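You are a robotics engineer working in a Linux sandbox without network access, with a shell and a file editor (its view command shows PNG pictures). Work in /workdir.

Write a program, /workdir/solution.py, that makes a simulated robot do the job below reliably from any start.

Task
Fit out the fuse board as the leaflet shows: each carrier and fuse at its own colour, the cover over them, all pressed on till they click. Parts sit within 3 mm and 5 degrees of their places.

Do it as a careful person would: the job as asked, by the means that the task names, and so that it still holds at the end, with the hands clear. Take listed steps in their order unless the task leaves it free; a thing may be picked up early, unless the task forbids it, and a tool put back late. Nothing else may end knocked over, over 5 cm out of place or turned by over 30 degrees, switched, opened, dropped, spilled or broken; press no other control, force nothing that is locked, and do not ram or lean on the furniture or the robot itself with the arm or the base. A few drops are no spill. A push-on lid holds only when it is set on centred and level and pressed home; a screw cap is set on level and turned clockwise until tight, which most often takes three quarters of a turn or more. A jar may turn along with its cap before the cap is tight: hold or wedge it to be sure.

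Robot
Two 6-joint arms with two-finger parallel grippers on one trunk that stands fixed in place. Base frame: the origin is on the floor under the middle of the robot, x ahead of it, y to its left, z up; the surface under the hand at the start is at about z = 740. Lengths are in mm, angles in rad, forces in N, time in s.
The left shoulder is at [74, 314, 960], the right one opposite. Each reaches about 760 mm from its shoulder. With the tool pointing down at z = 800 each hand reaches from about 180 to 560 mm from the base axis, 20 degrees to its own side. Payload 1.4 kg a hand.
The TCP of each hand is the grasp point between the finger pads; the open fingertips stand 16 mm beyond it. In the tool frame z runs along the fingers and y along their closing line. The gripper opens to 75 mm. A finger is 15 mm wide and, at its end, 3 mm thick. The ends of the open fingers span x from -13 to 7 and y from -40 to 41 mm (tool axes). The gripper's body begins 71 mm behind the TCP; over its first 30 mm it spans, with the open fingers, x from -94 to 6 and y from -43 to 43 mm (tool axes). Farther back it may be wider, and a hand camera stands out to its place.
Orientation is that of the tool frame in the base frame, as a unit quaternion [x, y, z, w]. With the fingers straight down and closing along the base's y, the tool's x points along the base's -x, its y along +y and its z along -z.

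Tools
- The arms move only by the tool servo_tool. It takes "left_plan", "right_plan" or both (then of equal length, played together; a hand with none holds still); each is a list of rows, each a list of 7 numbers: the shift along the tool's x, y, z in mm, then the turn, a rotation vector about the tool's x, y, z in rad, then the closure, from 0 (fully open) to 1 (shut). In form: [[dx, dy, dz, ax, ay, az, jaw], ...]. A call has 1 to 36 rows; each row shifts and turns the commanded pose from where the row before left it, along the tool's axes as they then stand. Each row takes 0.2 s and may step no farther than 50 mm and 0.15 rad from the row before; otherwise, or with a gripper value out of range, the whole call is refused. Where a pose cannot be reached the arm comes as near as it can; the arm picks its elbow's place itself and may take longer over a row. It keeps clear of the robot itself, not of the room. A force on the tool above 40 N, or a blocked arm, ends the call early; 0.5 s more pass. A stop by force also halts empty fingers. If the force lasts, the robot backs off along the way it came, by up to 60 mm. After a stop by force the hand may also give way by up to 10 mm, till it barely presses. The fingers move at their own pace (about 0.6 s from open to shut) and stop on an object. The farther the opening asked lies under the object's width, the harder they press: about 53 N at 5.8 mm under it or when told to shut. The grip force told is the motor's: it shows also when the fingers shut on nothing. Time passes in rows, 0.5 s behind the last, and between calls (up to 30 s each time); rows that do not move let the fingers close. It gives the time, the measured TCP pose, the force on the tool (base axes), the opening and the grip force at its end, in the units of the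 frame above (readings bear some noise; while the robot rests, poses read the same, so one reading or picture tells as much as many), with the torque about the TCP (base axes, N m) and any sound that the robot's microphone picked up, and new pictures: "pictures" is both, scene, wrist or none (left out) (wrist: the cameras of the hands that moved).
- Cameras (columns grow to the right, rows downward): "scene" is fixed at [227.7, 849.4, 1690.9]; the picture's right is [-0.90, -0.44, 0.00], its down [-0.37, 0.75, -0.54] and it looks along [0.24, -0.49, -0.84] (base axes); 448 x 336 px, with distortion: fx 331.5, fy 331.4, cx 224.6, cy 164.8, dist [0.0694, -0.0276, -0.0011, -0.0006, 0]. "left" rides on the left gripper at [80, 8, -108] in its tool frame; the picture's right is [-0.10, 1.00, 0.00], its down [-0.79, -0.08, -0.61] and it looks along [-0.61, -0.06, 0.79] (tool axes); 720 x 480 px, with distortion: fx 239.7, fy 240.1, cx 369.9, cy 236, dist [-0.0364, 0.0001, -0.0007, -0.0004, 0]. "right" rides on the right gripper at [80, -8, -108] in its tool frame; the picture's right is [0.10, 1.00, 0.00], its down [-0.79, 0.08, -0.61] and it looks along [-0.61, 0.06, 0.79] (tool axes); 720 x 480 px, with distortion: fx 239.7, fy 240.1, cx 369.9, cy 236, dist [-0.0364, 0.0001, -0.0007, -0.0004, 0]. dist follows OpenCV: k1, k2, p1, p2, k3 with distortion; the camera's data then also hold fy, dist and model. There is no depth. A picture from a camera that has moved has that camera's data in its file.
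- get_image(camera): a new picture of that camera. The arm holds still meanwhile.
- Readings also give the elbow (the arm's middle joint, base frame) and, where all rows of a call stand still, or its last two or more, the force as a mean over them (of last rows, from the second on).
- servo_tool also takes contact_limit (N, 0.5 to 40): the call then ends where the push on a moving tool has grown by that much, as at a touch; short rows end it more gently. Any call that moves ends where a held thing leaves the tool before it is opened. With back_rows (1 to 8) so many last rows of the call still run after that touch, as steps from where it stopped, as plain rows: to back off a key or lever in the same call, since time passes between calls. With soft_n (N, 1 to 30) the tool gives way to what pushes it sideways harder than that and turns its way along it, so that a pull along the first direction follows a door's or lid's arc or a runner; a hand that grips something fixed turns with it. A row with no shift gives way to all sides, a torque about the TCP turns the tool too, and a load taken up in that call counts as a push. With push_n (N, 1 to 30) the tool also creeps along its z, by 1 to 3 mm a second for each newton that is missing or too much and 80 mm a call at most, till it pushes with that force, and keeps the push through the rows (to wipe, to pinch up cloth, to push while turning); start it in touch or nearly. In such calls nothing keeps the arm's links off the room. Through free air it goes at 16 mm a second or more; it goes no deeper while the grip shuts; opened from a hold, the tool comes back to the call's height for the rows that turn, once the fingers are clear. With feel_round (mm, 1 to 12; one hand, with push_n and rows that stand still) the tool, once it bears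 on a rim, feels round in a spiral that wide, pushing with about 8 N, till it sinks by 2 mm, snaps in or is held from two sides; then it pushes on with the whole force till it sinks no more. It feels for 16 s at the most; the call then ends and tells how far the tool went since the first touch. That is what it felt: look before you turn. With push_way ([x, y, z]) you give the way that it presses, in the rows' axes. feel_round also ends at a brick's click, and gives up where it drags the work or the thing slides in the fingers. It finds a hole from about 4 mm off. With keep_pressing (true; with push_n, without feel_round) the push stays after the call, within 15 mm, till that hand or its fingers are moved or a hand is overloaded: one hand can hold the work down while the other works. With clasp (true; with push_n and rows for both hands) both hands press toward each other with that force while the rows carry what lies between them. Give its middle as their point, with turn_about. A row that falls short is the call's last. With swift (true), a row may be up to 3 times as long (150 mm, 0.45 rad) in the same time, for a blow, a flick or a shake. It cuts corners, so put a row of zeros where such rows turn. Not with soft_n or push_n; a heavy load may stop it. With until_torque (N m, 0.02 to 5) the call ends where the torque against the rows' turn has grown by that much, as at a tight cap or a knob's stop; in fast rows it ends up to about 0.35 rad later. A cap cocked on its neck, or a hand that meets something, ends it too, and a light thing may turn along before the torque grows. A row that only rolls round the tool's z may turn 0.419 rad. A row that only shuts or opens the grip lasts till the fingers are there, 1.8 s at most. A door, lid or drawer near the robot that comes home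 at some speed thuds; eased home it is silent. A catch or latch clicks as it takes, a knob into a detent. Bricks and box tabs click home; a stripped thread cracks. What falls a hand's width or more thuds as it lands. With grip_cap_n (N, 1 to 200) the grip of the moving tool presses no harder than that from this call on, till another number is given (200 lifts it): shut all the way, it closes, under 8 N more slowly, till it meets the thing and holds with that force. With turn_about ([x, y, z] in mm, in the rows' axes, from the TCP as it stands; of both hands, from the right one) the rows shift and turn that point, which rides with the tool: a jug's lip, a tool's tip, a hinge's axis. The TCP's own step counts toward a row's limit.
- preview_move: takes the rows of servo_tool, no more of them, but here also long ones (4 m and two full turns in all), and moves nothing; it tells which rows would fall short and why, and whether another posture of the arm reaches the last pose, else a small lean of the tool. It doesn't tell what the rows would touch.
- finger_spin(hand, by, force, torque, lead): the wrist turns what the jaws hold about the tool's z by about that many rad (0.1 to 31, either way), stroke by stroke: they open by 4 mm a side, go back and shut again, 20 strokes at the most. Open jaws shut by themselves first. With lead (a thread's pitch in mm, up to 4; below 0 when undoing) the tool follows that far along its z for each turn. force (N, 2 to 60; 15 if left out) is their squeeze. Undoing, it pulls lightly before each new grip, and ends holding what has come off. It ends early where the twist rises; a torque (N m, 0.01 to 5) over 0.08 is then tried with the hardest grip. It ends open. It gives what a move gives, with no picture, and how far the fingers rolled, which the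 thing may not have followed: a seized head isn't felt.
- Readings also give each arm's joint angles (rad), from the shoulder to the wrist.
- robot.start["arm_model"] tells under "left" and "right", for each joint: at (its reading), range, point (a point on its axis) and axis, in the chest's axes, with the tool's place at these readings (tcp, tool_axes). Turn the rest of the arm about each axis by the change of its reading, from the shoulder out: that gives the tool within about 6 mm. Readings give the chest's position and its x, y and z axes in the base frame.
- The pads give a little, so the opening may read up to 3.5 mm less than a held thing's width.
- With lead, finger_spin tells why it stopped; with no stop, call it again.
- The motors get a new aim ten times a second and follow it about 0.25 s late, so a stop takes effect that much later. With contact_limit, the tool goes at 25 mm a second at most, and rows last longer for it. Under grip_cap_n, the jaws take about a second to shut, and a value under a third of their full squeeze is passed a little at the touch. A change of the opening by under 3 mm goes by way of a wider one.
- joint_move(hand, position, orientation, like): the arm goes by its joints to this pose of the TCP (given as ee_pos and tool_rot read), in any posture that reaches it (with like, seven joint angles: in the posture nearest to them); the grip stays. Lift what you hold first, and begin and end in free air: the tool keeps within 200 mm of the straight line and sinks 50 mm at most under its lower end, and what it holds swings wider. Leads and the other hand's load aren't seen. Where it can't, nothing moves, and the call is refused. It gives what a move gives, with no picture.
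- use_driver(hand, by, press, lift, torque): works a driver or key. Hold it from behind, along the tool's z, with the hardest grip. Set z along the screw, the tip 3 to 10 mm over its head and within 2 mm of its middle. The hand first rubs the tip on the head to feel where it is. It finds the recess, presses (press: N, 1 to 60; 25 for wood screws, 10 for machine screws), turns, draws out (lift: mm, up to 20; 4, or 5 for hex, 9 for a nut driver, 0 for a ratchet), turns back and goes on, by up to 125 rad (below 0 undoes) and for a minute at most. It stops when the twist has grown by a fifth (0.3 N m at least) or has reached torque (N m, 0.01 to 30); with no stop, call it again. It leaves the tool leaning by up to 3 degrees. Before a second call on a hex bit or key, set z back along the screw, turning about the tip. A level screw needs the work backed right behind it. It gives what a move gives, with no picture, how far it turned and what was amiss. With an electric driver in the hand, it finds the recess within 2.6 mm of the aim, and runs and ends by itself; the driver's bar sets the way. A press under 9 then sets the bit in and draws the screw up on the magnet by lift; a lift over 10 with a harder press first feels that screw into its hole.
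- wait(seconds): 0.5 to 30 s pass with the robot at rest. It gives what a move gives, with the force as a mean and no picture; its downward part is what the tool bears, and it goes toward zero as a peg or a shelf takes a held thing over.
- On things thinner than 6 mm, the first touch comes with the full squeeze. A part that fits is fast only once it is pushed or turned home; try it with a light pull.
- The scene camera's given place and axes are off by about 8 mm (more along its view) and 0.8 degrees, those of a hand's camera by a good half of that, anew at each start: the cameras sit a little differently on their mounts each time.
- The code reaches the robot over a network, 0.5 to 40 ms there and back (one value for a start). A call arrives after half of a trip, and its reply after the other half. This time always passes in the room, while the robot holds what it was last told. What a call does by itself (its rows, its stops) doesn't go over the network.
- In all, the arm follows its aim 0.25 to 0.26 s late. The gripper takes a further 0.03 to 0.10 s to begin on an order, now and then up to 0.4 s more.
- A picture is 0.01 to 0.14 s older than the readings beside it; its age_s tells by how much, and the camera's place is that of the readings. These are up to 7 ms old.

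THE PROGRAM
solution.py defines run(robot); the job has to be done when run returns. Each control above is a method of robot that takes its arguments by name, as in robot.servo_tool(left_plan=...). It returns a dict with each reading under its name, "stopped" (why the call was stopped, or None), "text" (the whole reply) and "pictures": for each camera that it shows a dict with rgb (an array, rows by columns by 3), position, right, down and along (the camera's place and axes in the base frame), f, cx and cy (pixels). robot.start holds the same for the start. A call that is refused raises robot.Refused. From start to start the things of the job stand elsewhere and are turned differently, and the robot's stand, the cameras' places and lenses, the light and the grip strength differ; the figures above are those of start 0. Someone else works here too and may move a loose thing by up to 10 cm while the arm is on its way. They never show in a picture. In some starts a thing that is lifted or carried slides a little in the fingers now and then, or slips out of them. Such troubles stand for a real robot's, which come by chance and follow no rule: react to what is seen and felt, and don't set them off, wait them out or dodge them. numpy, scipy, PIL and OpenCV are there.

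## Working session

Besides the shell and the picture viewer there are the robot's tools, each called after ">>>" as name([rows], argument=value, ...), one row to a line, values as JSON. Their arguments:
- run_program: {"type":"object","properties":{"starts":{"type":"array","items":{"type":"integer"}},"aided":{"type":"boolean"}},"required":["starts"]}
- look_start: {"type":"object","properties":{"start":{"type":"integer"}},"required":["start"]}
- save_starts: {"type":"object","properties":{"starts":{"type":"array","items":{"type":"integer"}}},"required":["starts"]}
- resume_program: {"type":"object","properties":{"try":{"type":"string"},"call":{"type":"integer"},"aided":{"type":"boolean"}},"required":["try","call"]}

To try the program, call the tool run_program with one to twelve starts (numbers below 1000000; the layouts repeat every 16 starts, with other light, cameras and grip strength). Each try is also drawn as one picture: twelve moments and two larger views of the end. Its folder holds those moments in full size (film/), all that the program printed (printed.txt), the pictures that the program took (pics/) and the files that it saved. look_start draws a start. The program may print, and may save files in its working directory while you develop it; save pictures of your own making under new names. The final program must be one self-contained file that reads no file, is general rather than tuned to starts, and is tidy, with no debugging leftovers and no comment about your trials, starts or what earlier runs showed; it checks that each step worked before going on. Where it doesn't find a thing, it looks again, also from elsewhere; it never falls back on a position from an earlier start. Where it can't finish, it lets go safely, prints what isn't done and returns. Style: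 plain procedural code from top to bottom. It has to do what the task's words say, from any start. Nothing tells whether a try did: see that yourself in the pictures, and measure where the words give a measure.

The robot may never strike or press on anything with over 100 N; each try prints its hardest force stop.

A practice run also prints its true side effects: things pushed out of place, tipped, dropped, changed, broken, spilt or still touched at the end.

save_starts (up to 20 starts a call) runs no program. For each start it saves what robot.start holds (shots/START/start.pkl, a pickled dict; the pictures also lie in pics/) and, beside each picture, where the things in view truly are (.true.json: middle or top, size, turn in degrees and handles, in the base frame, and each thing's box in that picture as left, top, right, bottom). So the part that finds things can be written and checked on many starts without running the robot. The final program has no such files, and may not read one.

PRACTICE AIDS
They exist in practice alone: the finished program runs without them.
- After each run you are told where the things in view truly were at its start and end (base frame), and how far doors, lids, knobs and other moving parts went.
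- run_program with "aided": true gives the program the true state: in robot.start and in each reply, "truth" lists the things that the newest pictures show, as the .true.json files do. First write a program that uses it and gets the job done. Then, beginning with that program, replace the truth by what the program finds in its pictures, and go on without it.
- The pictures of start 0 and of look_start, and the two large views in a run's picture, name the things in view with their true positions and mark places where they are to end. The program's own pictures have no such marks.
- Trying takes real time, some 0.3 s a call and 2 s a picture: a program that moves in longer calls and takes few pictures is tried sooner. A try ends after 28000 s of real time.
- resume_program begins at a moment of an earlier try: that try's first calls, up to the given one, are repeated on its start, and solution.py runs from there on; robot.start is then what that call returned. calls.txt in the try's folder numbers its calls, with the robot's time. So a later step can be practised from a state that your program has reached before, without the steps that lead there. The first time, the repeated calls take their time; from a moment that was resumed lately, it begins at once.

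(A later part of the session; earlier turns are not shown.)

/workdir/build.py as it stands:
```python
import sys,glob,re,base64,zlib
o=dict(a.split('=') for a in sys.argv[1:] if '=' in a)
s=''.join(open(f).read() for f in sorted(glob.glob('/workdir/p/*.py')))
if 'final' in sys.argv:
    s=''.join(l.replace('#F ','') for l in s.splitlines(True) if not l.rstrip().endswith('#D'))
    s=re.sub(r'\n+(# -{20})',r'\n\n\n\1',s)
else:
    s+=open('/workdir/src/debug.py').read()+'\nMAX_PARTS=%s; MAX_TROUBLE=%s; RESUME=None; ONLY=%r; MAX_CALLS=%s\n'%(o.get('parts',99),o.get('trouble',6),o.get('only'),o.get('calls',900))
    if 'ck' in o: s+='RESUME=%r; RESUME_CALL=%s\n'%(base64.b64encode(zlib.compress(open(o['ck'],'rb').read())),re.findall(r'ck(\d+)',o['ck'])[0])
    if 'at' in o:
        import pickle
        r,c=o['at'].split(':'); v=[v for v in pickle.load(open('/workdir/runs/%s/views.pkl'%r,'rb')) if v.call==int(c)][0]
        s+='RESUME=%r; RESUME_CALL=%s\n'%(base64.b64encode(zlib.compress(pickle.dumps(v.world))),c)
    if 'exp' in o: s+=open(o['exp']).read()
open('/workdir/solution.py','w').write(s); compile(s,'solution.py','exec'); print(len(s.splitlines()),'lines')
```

```bash
cd /workdir; cat p/11*.py p/12*.py; cat src/debug.py; cat brief.py
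```

```text
# ---------------------------------------------------------------- handling the parts

# Heights above its seat at which a part is lined up on its way down, and at which it first touches.
STAGES = {"carrier": (40, 21, 14), "fuse": (34, 14, 5.7), "cover": (72, 44, 27, 19)}
FOOT = {"carrier": -21, "fuse": 0, "cover": -30}


def lowering(arm, depth):
    """The turn of the shoulder alone that lowers the fingers so far."""
    return np.eye(6)[1] * depth / -jacobian(arm, arm.q, apply(tool_at(arm, arm.q), [PAD])[0])[2, 1]


def hovering(arm, T, height):
    """The pose from which the shoulder alone lowers the tool to T."""
    return tool_at(arm, reachable(arm, T) - lowering(arm, height))


def touch_down(arm, T):
    """Lower the hand by the shoulder alone, softly, till it rests on something at about the height of T."""
    step = lowering(arm, apply(tool_at(arm, arm.q) - T, [PAD])[0, 2] + 7)
    play(arm, [arm.q + lead(arm, arm.q, step) + share * step for share in (0, 0.25, 0.5, 0.75, 1, 1)])


def holding(arm):
    return arm.load is not None and arm.gap > arm.width - 4


def set_gap(arm, gap):
    play(arm, [arm.aim] * 5, gap=gap)


def rise(arm, height):
    """Draw the hand straight up and out, or along the shoulder's arc where that is out of reach."""
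    goal = backed(tool_at(arm, arm.q), height)
    if slack(joints_for(arm, goal)) > -0.02:
        return glide(arm, goal, 5)
    return follow(arm, eased_path(arm, np.array([arm.q, arm.q - np.eye(6)[1] * height / 500])))


def texture(view):
    """The fine changes of colour in a picture, whatever the light."""
    tone = np.diff(np.log(view.rgb + 30), axis=2)
    return cv2.GaussianBlur(tone, (0, 0), 0.8) - cv2.GaussianBlur(tone, (0, 0), 3)


def skin(view, part, T):
    """Points on those faces of a part that the view shows and that do not mirror their surroundings."""
    if part.kind == "fuse":
        return apply(T, grid((-19, 19), (-2.5, 2.6), 6.3, 0.5).reshape(-1, 3))
    cube = np.random.default_rng(0).normal(size=(1500, 3))
    cube /= abs(cube).max(1, keepdims=True)
    boxes = part_boxes(part, T)
    points = np.vstack([apply(middle, cube[:int(25 * half.sum())] * (half + 0.01)) for middle, half in boxes])
    return points[in_sight(view, points, boxes)]


def fit_grip(arm, view):
    """Find by its outline how far along the load the fingers have closed, and keep the picture."""
    part = arm.load
    along = np.r_[unit(np.cross(tool_at(arm, arm.q)[2, :3], Y)), 0, 0, 0]
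    axes = np.kron(np.eye(2), arm.grip[:3, :3])
    spread = axes.T @ (doubt((0.05, 0.5, 0.05), (0.003, 0.001, 0.006)) + 3 * np.outer(along, along)) @ axes
    if part.kind == "cover":
        spread += doubt(1, (0.003, 0.003, 0.02))
    fit = fit_part(view, part, tool_at(arm, arm.q) @ arm.grip, spread, 4)
    dbg('   grip share %.2f'%fit.share,'change',as_vector(inverse(tool_at(arm, arm.q)@arm.grip)@fit.pose)*DEG)  #D
    arm.grip_view = view
    if fit.share > 0.3:
        arm.grip = inverse(tool_at(arm, arm.q)) @ fit.pose
    return fit.share


def follow_cover(arm, view):
    """Follow by its outline how the cover swings and turns on its knob."""
    tool = tool_at(arm, arm.q)
    axes = np.kron(np.eye(2), arm.grip[:3, :3])
    swing = np.r_[np.cross(Y, arm.grip[:3, 3] - PAD), Y] @ axes
    loose = np.outer(swing, swing) * 0.03 ** 2 + doubt(0, (0, 0, 0.02)) + axes.T @ doubt((1, 0.2, 1), 0.002) @ axes
    kept = best = fit_part(view, arm.load, tool @ arm.grip, doubt(0.02, 0.0005), 1)
    for swung, turned in itertools.product((0, -0.06, 0.06, -0.13, 0.13), (0, -0.05, 0.05)):
        if best.share < 0.9:
            start = tool @ pose(PAD, Y * swung) @ pose(-PAD) @ arm.grip @ pose(turn=Z * turned)
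            best = max(best, fit_part(view, arm.load, start, loose, 4), key=lambda fit: fit.share)
    if best.share > kept.share + 0.06:
        dbg('   SWING %.2f %.2f'%(kept.share,best.share),as_vector(inverse(tool@arm.grip)@best.pose)*DEG)  #D
        arm.grip = inverse(tool) @ best.pose


def check_grip(arm, view):
    """Follow a load that slides down or turns between the fingers, by comparing it with the kept picture."""
    if not holding(arm):
        raise Trouble("it slipped out of the fingers")
    if arm.load.kind == "cover":
        return follow_cover(arm, view)
    kept, tool = arm.grip_view, tool_at(arm, arm.grip_view.q)
    slides = grid((-2, 13), (-4, 4.1), 0, 0.5).reshape(-1, 3)
    steady, down = length(slides).argmin(), unit(tool_at(arm, arm.q)[2, :3] * [-1, 0, -1])
    moves = pose(PAD + slides[:, :1] * down, slides[:, 1:2] * Y / 20) @ pose(-PAD)
    pixels = project(kept, apply(tool @ moves @ inverse(tool), skin(kept, arm.load, tool @ arm.grip)))
    now, before = sample(texture(view), pixels), sample(texture(kept), pixels[steady])
    matches = unit((now - now.mean(1, keepdims=True)).reshape(len(moves), -1)) @ unit((before - before.mean(0)).ravel())
    best = (matches - 0.13 * slides.any(1)).argmax()
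    if best!=steady or matches[best]<.55: dbg('   SLIDE',slides[best][:2]*[1,57.3/20],'%.2f %.2f'%(matches[steady],matches[best]))  #D
    if matches[best] < 0.55:
        # The light has changed too much for a comparison, so the outline decides.
        stayed, slid = (fit_part(view, arm.load, tool_at(arm, arm.q) @ move @ arm.grip, doubt(0.3, 0.003), 2).share
                        for move in moves[[steady, best]])
        dbg('   outline %.2f %.2f'%(stayed,slid))  #D
        if max(stayed, slid, matches[best]) < 0.33:
            raise Trouble("it has shifted between the fingers")
        arm.grip, arm.grip_view = moves[best if slid > stayed + 0.1 else steady] @ arm.grip, view
    elif best != steady:
        arm.grip, arm.grip_view = moves[best] @ arm.grip, view


def pick_up(world, part, step):
    """Grasp a part, looking at it again on the way down, and lift it."""
    arm, grasp = step.arm, step.variant @ step.hold
    travel(world, arm, np.clip(joints_for(arm, backed(part.pose @ grasp, LIFT)), LOWEST, HIGHEST), opening_for(step.width))
    above = 22 if part.kind == "cover" else 15
    for reach, scope in ((6, 14), (5, 7), (4, 0), (4, 0)):
        if track(look(arm), part, reach, scope) < (0.25 if scope == 14 else 0.05):
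            raise Trouble("it is no longer where it was")
        goal = backed(part.pose @ grasp, above)
        if scope == 14:
            glide(arm, goal)
        elif settle(arm, goal, PAD, 1.5, rounds=1):
            break
        settle(arm, goal, PAD, 1.0)
    goal = part.pose @ grasp
    if part.kind == "fuse":
        glide(arm, hovering(arm, goal, 4), 4)
        touch_down(arm, goal)
        dbg('   touched at %.1f'%(apply(tool_at(arm, arm.q) - goal, [PAD])[0, 2]))  #D
        goal = raised(goal, apply(tool_at(arm, arm.q) - goal, [PAD])[0, 2])
    else:
        glide(arm, goal, 4)
        settle(arm, goal, PAD, 1.3, height=0.9, rounds=4)
    miss = as_vector(inverse(goal) @ tool_at(arm, arm.q))
    note('at grasp %s'%(miss*DEG),arm)  #D
    set_gap(arm, 0)
    note('shut',arm)  #D
    if arm.gap < 5 or step.square and not -4 < arm.gap - step.width < 2.5:
        raise Trouble("the fingers did not close on it squarely")
    arm.load, arm.width, arm.grip = part, arm.gap, inverse(step.hold @ pose(miss[:3] * [1, 0, 1], miss[3:] * Y))
    share = fit_grip(arm, look(arm))
    rise(arm, LIFT)
    if step.square:
        view = look(arm)
        check_grip(arm, view)
        if share < 0.6 and max(share, fit_grip(arm, view)) < 0.3:
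            raise Trouble("it sits askew between the fingers")


def let_go(arm):
    """Open the fingers and take the hand up and away."""
    if arm.load:
        arm.load.pose, arm.load = tool_at(arm, arm.q) @ arm.grip, None
    play(arm, [arm.q] * 2)
    T0=tool_at(arm,arm.q); tell=[true_tilt(arm,T0)]  #D
    for gap in (arm.gap + 4, opening_for(arm.gap)):
        set_gap(arm, gap)
        tell.append(true_tilt(arm,T0))  #D
    rise(arm, LIFT)
    dbg('   letgo',*tell,true_tilt(arm,T0))  #D


def set_down(world, arm, spot):
    """Stand the load on the table: feel for its height, and straighten the load before letting go."""
    goal = spot @ inverse(arm.grip)
    travel(world, arm, reachable(arm, raised(goal, LIFT)))
    glide(arm, hovering(arm, goal, 7))
    touch_down(arm, goal)
    dbg('   down',apply(tool_at(arm, arm.q) - goal, [PAD])[0],as_vector(inverse(spot)@tool_at(arm, arm.q)@arm.grip)[3:]*57.3)  #D
    goal[:3, 3] += apply(tool_at(arm, arm.q) - goal, [foot(arm)])[0]
    if arm.load.kind == "carrier" and spot[2, 2] > 0.99:
        glide(arm, raised(goal, 0.5))
        settle(arm, goal, foot(arm), 1.0, span=100, height=1, rounds=4)
    dbg('   straight',apply(tool_at(arm, arm.q) - goal, [foot(arm)])[0],as_vector(inverse(spot)@tool_at(arm, arm.q)@arm.grip)[3:]*57.3)  #D
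    let_go(arm)


def reachable(arm, T):
    q = joints_for(arm, T)
    if slack(q) < -0.03:
        raise Trouble("a pose is out of reach")
    return q


def sight_board(world, arm):
    """Where the board is for the hand, from a picture that also shows the load."""
    view = look(arm)
    check_grip(arm, view)
    boxes = seated_boxes(world) + part_boxes(arm.load, tool_at(arm, arm.q) @ arm.grip)[arm.load.kind == "cover":]
    fits = []
    for shift in sorted(grid((-10, 11), (-10, 11), 0, 5).reshape(-1, 3), key=length):
        if all(fit.share < 0.9 - 0.02 * length(shift) for fit in fits):
            fits.append(fit_board(view, pose(shift) @ world.board, doubt(4, 0.012), (10, 6, 4, 3, 2),
                                  [(T, half + 1) for T, half in boxes]))
    fit = max(fits, key=lambda fit: fit.share - 0.03 * (fit is not fits[0]))
    if fit.hits < 30 or fit.share < 0.55:
        raise Trouble("the board is no longer where it was")
    compare(world,arm,view,fit)  #D
    return fit.pose


def land(world, arm, landing):
    """Bring the load to just over a pose on the board, checking by eye till it is there, and lower it."""
    span = max(arm.load.half[0], 35)
    for _ in range(5):
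        goal = sight_board(world, arm) @ landing @ inverse(arm.grip)
        if settle(arm, hovering(arm, goal, 5), foot(arm), 0.9, span, rounds=1):
            break
        settle(arm, hovering(arm, goal, 5), foot(arm), 0.7, span, rounds=5)
    touch_down(arm, goal)


def foot(arm):
    """The middle of the load's underside, in the tool's frame."""
    return apply(arm.grip, [FOOT[arm.load.kind] * Z])[0]


def offset_from(world, arm, place):
    """How far the load's foot is seen to be from where it is at a pose on the board."""
    wanted = sight_board(world, arm) @ place @ inverse(arm.grip)
    return (apply(tool_at(arm, arm.q), [foot(arm)]) - apply(wanted, [foot(arm)]))[0]


def press_home(world, arm, seat):
    """Press the load till it clicks. If a carrier is nearly home but does not, take hold of it higher up."""
    clicks = arm.clicks
    for attempt in range(2):
        for force in (19, 27):
            if arm.clicks == clicks:
                push(arm, foot(arm), force)
        if arm.clicks > clicks or attempt or arm.load.kind != "carrier" or offset_from(world, arm, seat)[2] > 4:
            return
        held = tool_at(arm, arm.q) @ arm.grip
        set_gap(arm, arm.width + 7)
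        settle(arm, raised(held @ inverse(arm.grip), 2), PAD, 1.0, height=1, rounds=3)
        set_gap(arm, 0)
        arm.grip[::2, 3] = (inverse(tool_at(arm, arm.q)) @ held)[::2, 3]
        fit_grip(arm, look(arm))


def depth_error(arm, sunk):
    """How much nearer to the camera a load is than was thought, if it seems to have sunk so far into what it rests on."""
    sight = unit(arm.mount[:3, 3] - arm.grip[:3, 3])
    steepness = tool_at(arm, arm.q)[2, :3] @ sight
    return sight * np.clip(sunk * steepness / (steepness ** 2 + 0.03), -10, 10) * (arm.load.kind != "cover")


def learn_from_miss(arm, sunk):
    """Correct the grip after a landing that failed. False if there is nothing to learn."""
    tilt = (tool_at(arm, arm.q) @ arm.grip)[2, 0]
    if arm.load.kind == "fuse" and abs(tilt) > 0.03:
        # The raised end has come down on the carrier's end stop.
        error = arm.grip[:3, 0] * 1.3 * np.sign(tilt)
    else:
        error = depth_error(arm, sunk) * (0.7 < abs(sunk) < 10)
    dbg('   learn',error)  #D
    arm.grip[:3, 3] += error
    return error.any()


def seat_load(world, arm, seat):
    """Line the load up over its seat, feel that it goes in, and press it on till it clicks."""
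    part, clicks = arm.load, arm.clicks
    *stages, touch = STAGES[part.kind]
    STATE.seat=seat  #D
    travel(world, arm, reachable(arm, raised(world.board @ seat @ inverse(arm.grip), stages[0])))
    for height in stages[1:]:
        glide(arm, raised(sight_board(world, arm) @ seat @ inverse(arm.grip), height), 4)
    shift, shifts = 0, iter((1.6, -1.6, 3.2, -3.2, 4.8, -4.8))
    for _ in range(10 if part.kind == "carrier" else 6):
        lengthwise = unit(np.cross((seat @ inverse(arm.grip))[:3, 1], Z))
        landing = pose(lengthwise * shift + Z * touch) @ seat
        land(world, arm, landing)
        if part.kind != "fuse":
            push(arm, foot(arm), 7)
        miss = offset_from(world, arm, landing)
        centred = length((miss + tool_at(arm, arm.q)[:3, :3] @ depth_error(arm, -miss[2]))[:2]) < 1.1
        dbg('landed',miss,'centred'*bool(centred),shift)  #D
        if arm.clicks == clicks and (miss[2] < -3.5 or part.kind != "carrier" and centred and abs(miss[2]) < 1.8):
            press_home(world, arm, seat)
            if arm.clicks == clicks:
                miss = offset_from(world, arm, landing) * (part.kind == "carrier")
        if arm.clicks > clicks:
            dbg('seated')  #D
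            part.seated = True
            let_go(arm)
            return move_board(world, world.board)
        if not learn_from_miss(arm, -miss[2]) and centred:
            shift = next(shifts, 0)
        glide(arm, raised(sight_board(world, arm) @ seat @ inverse(arm.grip), stages[-1]), 4)
    raise Trouble("it did not click home")


# ---------------------------------------------------------------- the job

def put_aside(world, arm):
    """Set the load down on the easiest free spot of the table, as nearly upright as the hand can hold it."""
    held = tool_at(arm, arm.q) @ arm.grip
    slants = np.outer(np.linspace(0, 1, 5), as_vector(inverse(levelled(held, 0)) @ held)[3:])[:, None]
    drops = np.array([0, 12, 30]).reshape(-1, 1, 1)
    spots, costs = free_spots(world, arm.load, arm.load.rests[:1])
    spots = raised(spots @ pose(turn=slants), drops)
    costs = costs + drops / 3 + 4 * length(slants) + length(spots[..., :3, 3] - held[:3, 3]) / 500
    costs += abs(length(spots[..., :2, 3] - arm.base[:2, 3]) - 430) / 150
    costs += strain(arm, spots @ inverse(arm.grip), obstacles(world), np.full(costs.shape, arm.width - 12))
    dbg('   aside',costs.min().round(1),np.unravel_index(costs.argmin(),costs.shape)[:2]*np.ones(2),spots.reshape(-1, 4, 4)[costs.argmin(),:3,3])  #D
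    set_down(world, arm, spots.reshape(-1, 4, 4)[costs.argmin()])


def clear_hands(world):
    """After trouble: bring both hands up and empty."""
    for arm in world.arms:
        if holding(arm):
            rise(arm, LIFT)
            put_aside(world, arm)
        elif not arm.parked:
            let_go(arm)


def bring_to_seat(world, part):
    """Bring one part to its seat, looking afresh whenever something goes wrong."""
    misses = 0
    for _ in range(8):
        try:
            if world.troubled:
                clear_hands(world)
                survey(world)
            world.troubled = False
            checkpoint(world,part)  #D
            inspect(world, part)
            step = plan_pinch(world, part) if misses % 3 == 2 else plan_step(world, part)
            show_step(world,part,step)  #D
            misses += 1
            pick_up(world, part, step)
            misses = 0
            if step.seat is not None:
                seat_load(world, step.arm, step.seat)
            elif step.square:
                set_down(world, step.arm, step.spot)
            else:
                put_aside(world, step.arm)
        except Trouble as trouble:
            print(f"{part.name}: {trouble}; looking again")
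            on_trouble(world,part,trouble)  #D
            world.troubled = True
        if part.seated:
            return


def fit_out(world, kind):
    """Seat all parts of one kind, the farthest seats first; one that will not go on is tried again after the rest."""
    parts = sorted((part for part in world.parts if part.kind == kind),
                   key=lambda part: -min(length((world.board @ part.seat - arm.base)[:3, 3]) for arm in world.arms))
    parts=only(parts)  #D
    for part in parts * 3:
        if not part.seated:
            bring_to_seat(world, part)
    if not all(part.seated for part in parts):
        raise Trouble(f"a {kind} could not be seated")


def run(robot):
    world = SimpleNamespace(arms=[new_arm(robot, "left", 1), new_arm(robot, "right", -1)], board=None, leaflet=[], holders=[],
                            parts=[*map(new_carrier, range(4)), *map(new_fuse, range(4)), new_cover()],
                            surveys=0, troubled=False)
    try:
        world=restore(world,robot)  #D
        if world.board is None:  #D
            get_bearings(world)  #D
        #F get_bearings(world)
        for kind in ("carrier", "fuse", "cover"):
            fit_out(world, kind)
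    except (Trouble, robot.Refused) as trouble:
        print(f"Giving up: {trouble}. Not seated:", ", ".join(part.name for part in world.parts if not part.seated))
    for _ in range(3):
        try:
            clear_hands(world)
            for arm in world.arms:
                park(world, arm)
            return
        except (Trouble, robot.Refused) as trouble:
            print(f"While taking the hands away: {trouble}")

import builtins,pickle,base64,time,copy,traceback,zlib
np.set_printoptions(suppress=True,precision=1,linewidth=220)
LOG=open('dev.txt','w'); DEG=np.array([1,1,1,57.3,57.3,57.3]); STATE=SimpleNamespace(calls=0,pics=0,views=[],world=None,t0=time.time(),done=0)
def dbg(*a): builtins.print('%d/%d'%(STATE.calls,STATE.pics),*a,file=LOG,flush=True)
def note(tag,arm):
    r=arm.reply; dbg(tag,'pad',apply(tool_at(arm,arm.q),[PAD])[0],'F',r[arm.name+'_wrist_force'],'gap',arm.gap,r['stopped'] or '',r.get('heard') or '',[l[:230] for l in r['text'].split('\n') if not l.startswith(('left_','right_','left joints','right joints','chest','time_s','heard'))] or '')
def tname(p): return 'clear fuse cover' if p.kind=='cover' else p.colour+(' fuse carrier' if p.kind=='carrier' else ' fuse')
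def compare(world,arm,view,fit):
    seat=STATE.seat; p=arm.load; S=fit.pose@levelled(seat,seat[2,3]); P=tool_at(arm,arm.q)@arm.grip
    e=np.r_[(inverse(S)@P)[:3,3],as_vector(inverse(fit.pose@seat)@P)[3:]]*DEG; t={t['name']:t for t in arm.reply.get('truth',[])}; s=''
    if tname(p) in t and 'slate fuse board' in t:
        b=t['slate fuse board']; B=pose([*b['centre'][:2],740],Z*np.radians(b['yaw']))@pose(Y*9.5)@levelled(seat,seat[2,3]); x=t[tname(p)]
        s='true %s yaw %.0f tilt %s'%(apply(inverse(B),[x['centre']])[0]-13*Z*(p.kind=='cover'),(x['yaw']-b['yaw']+90)%180-90,x['tilt'])
    dbg('  off seat',e,s,'board %d %.2f'%(fit.hits,fit.share),fit.pose[:3,3]-world.board[:3,3])
def true_tilt(arm,T0):
    t=[t for t in arm.reply.get('truth',[]) if 'fuse carrier' in t['name'] and length(np.array(t['centre'])-740*Z-T0[:3,3])<60]
    return '%s/%.1f'%(t[0]['tilt'] if t else '-',(inverse(T0)@tool_at(arm,arm.q))[1,3])
def show_step(world,p,st):
    v=as_vector(st.variant if st.variant[0,0]>0 else st.variant@HALF_TURNS[1])[3:]
    dbg('==',p.name,as_vector(p.pose)[:3],'tilt %.0f'%np.degrees(np.arccos(p.pose[2,2])),'score',sorted([round(float(f.score),2) for f in search_part.fits])[::-1][:2],st.arm.name,'lean %.0f width %.0f x %.0f cost %.1f'%(np.degrees(np.arcsin(-st.hold[2,0])),st.width,apply(st.hold,[PAD])[0,0],st.cost),v if length(v)>.01 else '','seat roll %.0f'%np.degrees(np.arccos(st.seat[2,2])) if st.seat is not None else st.spot[:3,3] if st.square else ('PINCH',st.choice),'TUMBLED'*p.tumbled)
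def on_trouble(world,p,t):
    dbg('!!',p.name,t,[a.reply['stopped'] for a in world.arms]); STATE.troubles=getattr(STATE,'troubles',0)+1
    if STATE.troubles>MAX_TROUBLE: raise KeyboardInterrupt
def plain(world):
    w=copy.copy(world); w.parts=[SimpleNamespace(pose=p.pose,seated=p.seated,tumbled=p.tumbled) for p in world.parts]
    w.holders=[SimpleNamespace(pose=h.pose,half=h.half) for h in world.holders]
    w.arms=[SimpleNamespace(**{**vars(a),'robot':None,'reply':None,'grip_view':getattr(getattr(a,'grip_view',None),'pic',None),'load':None if a.load is None else [p is a.load for p in world.parts].index(True)}) for a in world.arms]
    return copy.deepcopy(w)
def revive(w,robot=None):
    parts=[*map(new_carrier,range(4)),*map(new_fuse,range(4)),new_cover()]
    for p,s in zip(parts,w.parts): vars(p).update(vars(s))
    w.parts=parts
    for a in w.arms:
        a.adrift=False; a.robot=robot; a.load=None if a.load is None else parts[a.load]
        if robot: a.reply=robot.start
    return w
def checkpoint(world,part):
    pickle.dump(plain(world),open('ck%d.pkl'%STATE.calls,'wb')); dbg('#### checkpoint',part.name,'real %.0f cpu %.0f'%(time.time()-STATE.t0,time.process_time()))
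    if sum(p.seated for p in world.parts)-STATE.done>=MAX_PARTS or STATE.calls>MAX_CALLS: raise KeyboardInterrupt
def only(parts): return [p for p in parts if not ONLY or p.colour[0]+p.kind[:2] in ONLY.split(',') or p.kind in ONLY.split(',')]
def restore(world,robot):
    if RESUME: world=revive(pickle.loads(zlib.decompress(base64.b64decode(RESUME))),robot); STATE.calls=RESUME_CALL
    STATE.world=world; STATE.done=sum(p.seated for p in world.parts); world.troubled=False
    for a in world.arms:
        if a.load: a.grip_view=new_view(a,robot.start['pictures'][a.name])
    return world
_new_view=new_view
def new_view(arm,picture):
    v=_new_view(arm,picture); x=SimpleNamespace(**{**vars(v),'rgb':None,'arm':arm.name}); x.pic=v.pic=STATE.pics; x.call=STATE.calls
    x.where=[f.name for f in traceback.extract_stack()][-3]; x.truth=arm.reply.get('truth'); x.world=plain(STATE.world); STATE.views.append(x); return v
class Counted:
    def __init__(s,r): s.r=r; s.start=r.start; s.Refused=r.Refused
    def __getattr__(s,n):
        def f(**kw):
            r=getattr(s.r,n)(**kw); STATE.calls+=1; STATE.pics+=bool(r.get('pictures'))
            if r.get('stopped') or r.get('heard'): dbg('   >>',n,(r.get('stopped') or '')[:150],r.get('heard') or '')
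            return r
        return f
_run=run
def run(robot):
    try: _run(Counted(robot))
    except KeyboardInterrupt: pass
    except Exception: dbg(traceback.format_exc()[-900:]); builtins.print(traceback.format_exc()[-150:])
    finally: pickle.dump(STATE.views,open('views.pkl','wb')); dbg('end real %.0f cpu %.0f'%(time.time()-STATE.t0,time.process_time()))
import sys,re,glob
for d in sys.argv[1:]:
  for f in sorted(glob.glob('runs/%s/dev.txt'%d)):
    out='--- '+f.split('/')[1]; true=''
    for l in open(f):
        w=l.split()
        if len(w)<2: continue
        if w[1]=='==':
            m=re.search(r'(left|right) lean (\S+) width (\S+) x (\S+) cost (\S+)',l)
            out+='\n%s %s %s%s w%s%s%s%s:'%(w[0],w[2][0]+w[3][:2] if w[2]!='cover' else 'cover',m[1][0].upper(),m[2],m[3],'' if 'seat roll' in l else ' PINCH' if 'PINCH' in l else ' relay',' TUMB'*('TUMB' in l),' T'+re.search(r'tilt (\S+)',l)[1] if int(re.search(r'tilt (\S+)',l)[1])>8 else '')
        elif w[1]=='off':
            m=re.search(r'true \[(.*?)\]',l); true=m[1].split() if m else ''
        elif w[1]=='landed':
            v=re.search(r'\[(.*?)\]',l)[1].split(); out+=' L%s'%v[2]+('(%s)'%','.join(true) if true and not(float(v[2])<-3.5 and float(true[2])<11) else '')
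        elif w[1] in('push','press'): out+=' '+('p' if w[2]=='19' else 'P')
        elif w[1]=='>>': out+=' <'+(' '.join(w[3:]).replace('stopped in row','').split(';')[0][-28:])+'>'
        elif w[1]=='!!': out+=' !!%s %s'%(w[0],re.search(r'(it|the|a|no) .*? \[',l)[0][:-2].replace(' is no longer where it was',' lost')[:24])
        elif w[1]=='SLIDE' and '[0. 0.]' not in l: out+=' S'+re.search(r'\[(.*?)\]',l)[1].split()[0]
        elif w[1]=='letgo' and out.split('\n')[-1].split()[1][1:]=='ca' and 'snap' not in out[-12:]: out+=' lg '+' '.join(w[2:])
        elif w[1]=='SWING': out+=' SW'
        elif w[1]=='grip' and float(w[3])<.55: out+=' g'+w[3]
        elif w[1] in('end','ADRIFT','short') or 'Error' in l: out+=' '+' '.join(w[1:] if w[1]!='short' else w[1:2])[:80]
    print(out.replace(' <snap> p',' *').replace(' <snap> P',' *P').replace(' w26','').replace(' w14','').replace(' w28','').replace('.,',',').replace('.)',')').replace('.3)',')'))
```

```bash
cd /workdir; python3 build.py final; cp solution.py src/final_v1.py; python3 -m pyflakes solution.py 2>&1 | head; python3 brief.py '042*' | cut -c1-420
```

```text
1617 lines
python3.13: No module named pyflakes
--- 042_start112
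39/18 bca L18: L-7.8 *
73/29 rca L12: L-7.1 *
103/40 yca L6: L-8.7 *
131/51 gca L6: L-7.4 *
162/62 bfu L12: L-1.3(-2,-0.3,7) L-0.4(0.2,0.2,6) *
210/80 rfu L12: L-0.2(0.3,0.3,5) *
244/91 yfu L30: L0.(1.3,0.2,6) p P S-0.5 L0.3(0.3,0.5,6) *
290/110 gfu L6: L-1.3(-0.8,-0.1,6) *
325/124 cover R24 relay:
354/131 cover L12: SW L-15.9 * end real 1102 cpu 60
--- 042_start113
39/18 bca L18: L-7. *
75/31 rca L18: L-6.5 *
109/44 yca L-18: L4.1(-1.7,-1.9,15) L0.(-1.7,0.4,15) L-7.1 p P p P L-13.7 *
227/78 gca L12: L-4.3 *
259/89 bfu L18: L0.1(0.1,0.6,6) *
305/103 rfu L12: L1.1(0.2,0.5,7) *
335/114 yfu L24: L0.6(2.6,0.4,6) L0.7(3.9,0.9,6) L0.8(3.5,-0,6) L0.6(1.7,0.8,6) *
396/139 gfu L6: L0.5(0.5,0.2,6) *
426/152 cover L42 relay:
451/160 cover L12: <snap> SW L-18. end real 1286 cpu 68
--- 042_start114
39/18 bca L24: L-6.9 *
79/33 rca L18: L-6.6 *
115/46 yca L18: L-6.5 *
151/59 gca L24: L-6.8 *
182/69 bfu R6 relay:
203/75 bfu L18: L1.(1.1,-0.2,6) L0.3(0.1,-0.2,6) *
245/92 rfu L18: L0.7(1,-0.2,6) L-0.1(-1,-0.2,6) *
284/108 yfu R6 relay:
305/114 yfu L18: L0.8(1,-0.2,6) L-0.1(-1,-0.1,6) *
354/131 gfu R12 relay:
375/137 gfu L18: L0.9(-0.1,-0.2,6) L0.1(-1.1,-0.1,6) *
422/154 cover R54: SW SW SW L0.2(1.1,-1.5,19) SW SW SW L0.2(1.1,-1.5,18) SW <snap> SW L-17.9 end real 1483 cpu 77
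--- 042_start115
39/18 gca L48: L2.1(5,0.1,14) L-6.7 * !!106/38 no grasp is within reach lg -/0.0 -/0.1 -/0.1 -/2.6 !!132/49 no grasp is within reach lg -/0.0 -/0.1 -/0.3 -/3.9 !!156/58 no grasp is within reach lg -/0.0 -/0.1 -/0.1 -/3.1 !!181/68 no grasp is within reach lg -/0.0 -/0.1 -/0.3 -/3.9 !!205/77 no grasp is within reach end real 741 cpu 137
--- 042_start117
42/21 bca L36 w68: g0.14 L0.4(-0.6,-2.6,14) L-8. *
104/40 rca L18 relay: lg 0/0.0 0/0.0 0/0.0 0/-1.1
133/48 rca L-24: L-7.8 *
163/58 yca L84 w68 relay T90: g0.39 lg 90/-0.0 90/0.2 90/0.3 90/3.8
192/65 yca L84 w68 relay T90: lg 90/-0.0 90/0.4 90/0.1 90/1.6
217/72 yca L54 w68 relay T90: g0.35 lg 1/0.0 0/0.4 0/0.1 0/0.8
243/81 yca L18: L1.5(1.8,-0.7,14) L-8.2 *
294/97 gca L12: L-7.8 *
329/108 bfu R18 relay:
352/115 bfu L6: L0.3(1.8,-0.3,6) *
398/128 rfu L12: L-0.1(1.1,0.2,6) *
432/139 yfu R12 relay:
456/147 yfu L12: L0.8(1.9,0.7,6) L-0.2(0.4,-0.6,6) *
496/161 gfu L24: L1.7(2.5,-0.2,7) L0.2(-1.7,0,7) *
542/176 cover R48 relay:
569/185 cover L18: SW SW SW SW L-0.7(1.3,1.1,18) SW L-8.2 p <t hand): the arm was blocked> P !!630/207 a pose is out of reach end real 1729 cpu 133
--- 042_start121
39/18 bca L18: L-6.2 *
77/30 rca L12: L-6.1 *
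106/40 yca L-42 w68 T90: L-1.8(0.1,-1,6) L-0.4(0.1,-1,5) L-0.5(0.1,-1,5) L-0.3(0.1,-1,5) L-1.(0.9,-0.3,5) L-0.1(0.9,-0.3,5) L-0.(0.9,-0.3,5) L0.6(0.9,-0.3,6) L0.3(0.9,-0.3,5) L0.3(0.9,-0.3,5) !!548/130 it did not click home lg 4/0.0 90/-0.3 90/-0.4 90/-1.8
582/139 yca L84 w68 relay T91: lg 90/0.0 90/-0.1 90/-0.4 90/-5.0
614/147 yca L54 w68 relay T90: !!649/151 the fingers did not clos lg 110/0.0 90/-0.1 90/-0.3 90/-5.7 end real 1494 cpu 95
--- 042_start122
40/19 bca L36 relay: S1.5 lg 1/-0.0 0/-0.1 0/0.0 0/-0.6
68/26 bca L18 w68: <the held thing left the tool> !!83/31 it slipped out of the fi lg -/0.0 -/-0.0 -/-0.0 -/1.2
109/42 bca L-1 w29 PINCH T180: g0.54 lg 179/0.0 -/-1.2 -/-1.2 -/3.0
161/49 bca L0 w29 PINCH T180: lg 135/-0.0 131/-0.2 117/-0.5 90/2.5
194/55 bca L90 w68 relay T89: S1.5 lg 89/-0.0 90/0.6 90/0.5 90/4.5
249/65 bca L54 w68 relay T90: lg 3/-0.0 0/1.0 0/1.1 0/2.1
309/74 bca L18 w68: L-0.7(-0.5,-4.6,14) L0.9(-3.7,-3,15) L-0.9(-0.7,-2.6,14) L0.1(-0.9,-1.6,14) L0.5(-3,0.1,14) L-8.6 *
503/122 rca L6: L-8.2 *
571/137 yca L32 w29 PINCH: !!610/141 the fingers did not clos lg -/0.0 -/1.0 -/1.0 -/-0.5 end real 1381 cpu 92
--- 042_start123
40/19 bca L18: L-6.3 *
71/29 gca L12: L-6.4 *
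102/40 rca L12: <the held thing left the tool> !!114/44 it slipped out of the fi lg 0/0.0 0/0.0 0/0.0 0/0.7
138/53 rca L12: L-7.1 *
168/62 yca L-48 w68 relay T90: g0.27 g0.22 !!191/68 it sits askew between th <the held thing left the tool> !!193/68 it slipped out of the fi lg -/0.0 -/0.0 -/-0.1 -/1.0
217/77 yca L-42 w68 T90: g0.37 L1.2(-4,1.6,9) L-0.2(-3.9,0.6,9) L-1.1(-3.8,-0.4,8) L2.4(-3.6,-2.4,10) L5.5(-6.8,-0.7,16) L0.3(-9.8,-0.9,16) L0.4(-9.9,0.1,16) L0.5(-9.9,0.1,16) L0.2(-8.9,0.2,16) L0.2(-9.8,-0.9,16) !!682/174 it did not click home lg 3/0.0 90/0.7 90/0.5 90/0.1 end real 1757 cpu 114
--- 042_start125
40/19 gca L42 w68: g0.00 g0.37 L2.(3.3,8.3,14) L-7.7 *
116/38 yca L-36: g0.31 g0.33 L7.9(-1,1.6,10) L5.6(-3,-3.1,16) L-0.1(-3.4,0.1,15) L0.2(-2.6,-1.1,16) L0.7(-1.8,-2.3,16) L0.9(-2.6,-1.1,16) L-6.9 p <t hand): the arm was blocked> P S-2. g0.53 p <t hand): the arm was blocked> P L-12.3 *
272/101 rca L24: L2.8(-0.4,-2.5,14) L0.1(-1.2,-1.3,14) L0.4(-4.2,-5.8,14) L0.1(-3,0.1,14) L0.2(-3.2,-0.9,14) S0.5 L-0.5(-2.6,-3.1,14) L0.2(-4,-4.8,14) L0.2(-4.8,-3.7,15) L0.1(-5,-4.6,14) L-0.1(-3.4,-1.9,14) !!480/165 it did not click home lg 3/0.0 4/0.6 17/0.8 90/0.1
514/175 rca L-84 w68 relay T90: lg 90/0.0 90/1.5 90/2.4 90/3.4
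568/183 rca L-42 w68 relay T90: g0.09 g0.43 lg 3/0.0 0/-2.7 0/-2.5 0/-4.7 end real 1497 cpu 81
--- 042_start127
39/18 gca L6: L-5.1 *
70/29 yca L18: L3.8(3.6,1.2,14) L-4.8 *
124/45 rca L6: L-3.4(0.9,-0.2,8) L-2.4(0.9,-0.2,6) L-0.5(0.9,-0.2,6) L-0.5(0.9,-0.2,6) L-0.6(0.9,-0.2,6) L-0.5(0.9,-0.2,6) L-0.7(0.9,-0.2,6) L0.1(0.9,-0.2,6) L0.1(-0.1,-0.1,6) L-0.(-0.1,-0.1,6) !!516/123 it did not click home lg 1/-0.0 0/-0.0 0/-0.1 0/0.1
550/134 rca L6: L-8.3 *
587/145 bca L6: L-4.7 *
618/155 gfu L-6: L-1.3(0.4,0.4,6) * end real 1543 cpu 88
```

>>> run_program(starts=[132,134])

```text
start 132: the program ran to its end; ended at 1855 s after 1072 calls; force stops 0; side effects: none; picture: runs/043_start132/film.png
truly, at the start (base frame, mm): slate fuse board middle [505.0, 171.0, 758.0], turned -2.0 degrees; green fuse carrier middle [598.0, 352.0, 769.0], turned -105.0 degrees; green fuse middle [370.0, -125.0, 747.0], turned 125.0 degrees; yellow fuse carrier middle [400.0, 480.0, 761.0], turned 126.0 degrees; yellow fuse middle [503.0, -183.0, 757.0], turned -76.0 degrees; red fuse carrier middle [437.0, 293.0, 761.0], turned 42.0 degrees; red fuse middle [347.0, 39.0, 747.0], turned 14.0 degrees; blue fuse carrier middle [614.0, 410.0, 769.0], turned -105.0 degrees; blue fuse middle [492.0, -137.0, 757.0], turned -76.0 degrees; clear fuse cover middle [640.0, -73.0, 783.0], turned -93.0 degrees; fuse holder middle [486.0, -114.0, 747.0], turned -76.0 degrees; carrier holder middle [606.0, 381.0, 751.0], turned -105.0 degrees
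truly, at the end (base frame, mm): slate fuse board middle [505.0, 171.0, 758.0], turned -2.0 degrees; green fuse carrier middle [425.0, 184.0, 784.0], turned 178.0 degrees; green fuse middle [425.0, 184.0, 804.0], turned 178.0 degrees; yellow fuse carrier middle [479.0, 182.0, 784.0], turned -2.0 degrees; yellow fuse middle [478.0, 182.0, 804.0], turned 178.0 degrees; red fuse carrier middle [532.0, 179.0, 784.0], turned -2.0 degrees; red fuse middle [532.0, 180.0, 804.0], turned 178.0 degrees; blue fuse carrier middle [586.0, 177.0, 784.0], turned -2.0 degrees; blue fuse middle [586.0, 177.0, 804.0], turned 178.0 degrees; clear fuse cover middle [505.0, 181.0, 802.0], turned -2.0 degrees
cover: it did not click home; looking again
cover: the board is no longer where it was; looking again

start 134: the program ran to its end; ended at 2287 s after 1270 calls; force stops 0; side effects: none; picture: runs/043_start134/film.png
truly, at the start (base frame, mm): slate fuse board middle [560.0, 96.0, 758.0], turned 88.0 degrees; green fuse carrier middle [394.0, 404.0, 769.0], turned -113.0 degrees; green fuse middle [426.0, -107.0, 757.0], turned -86.0 degrees; yellow fuse carrier middle [432.0, 607.0, 761.0], turned 142.0 degrees; yellow fuse middle [490.0, -281.0, 747.0], turned 61.0 degrees; red fuse carrier middle [370.0, 349.0, 769.0], turned -113.0 degrees; red fuse middle [325.0, -1.0, 747.0], turned -31.0 degrees; blue fuse carrier middle [417.0, 459.0, 769.0], turned -113.0 degrees; blue fuse middle [346.0, -240.0, 747.0], turned 166.0 degrees; clear fuse cover middle [653.0, -175.0, 783.0], turned 33.0 degrees; carrier holder middle [405.0, 432.0, 751.0], turned -113.0 degrees; fuse holder middle [428.0, -132.0, 747.0], turned -86.0 degrees
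truly, at the end (base frame, mm): slate fuse board middle [560.0, 96.0, 758.0], turned 88.0 degrees; green fuse carrier middle [547.0, 15.0, 784.0], turned -92.0 degrees; green fuse middle [547.0, 15.0, 804.0], turned -92.0 degrees; yellow fuse carrier middle [549.0, 69.0, 784.0], turned 88.0 degrees; yellow fuse middle [550.0, 69.0, 804.0], turned 88.0 degrees; red fuse carrier middle [551.0, 123.0, 784.0], turned -92.0 degrees; red fuse middle [550.0, 123.0, 804.0], turned 88.0 degrees; blue fuse carrier middle [553.0, 177.0, 784.0], turned -92.0 degrees; blue fuse middle [554.0, 177.0, 804.0], turned -92.0 degrees; clear fuse cover middle [550.0, 96.0, 802.0], turned 88.0 degrees; carrier holder middle [405.0, 432.0, 751.0], turned -113.0 degrees; fuse holder middle [428.0, -131.0, 747.0], turned -86.0 degrees
yellow fuse: it is no longer where it was; looking again
yellow fuse: it did not click home; looking again
yellow fuse: it did not click home; looking again
yellow fuse: a pose is out of reach; looking again
```

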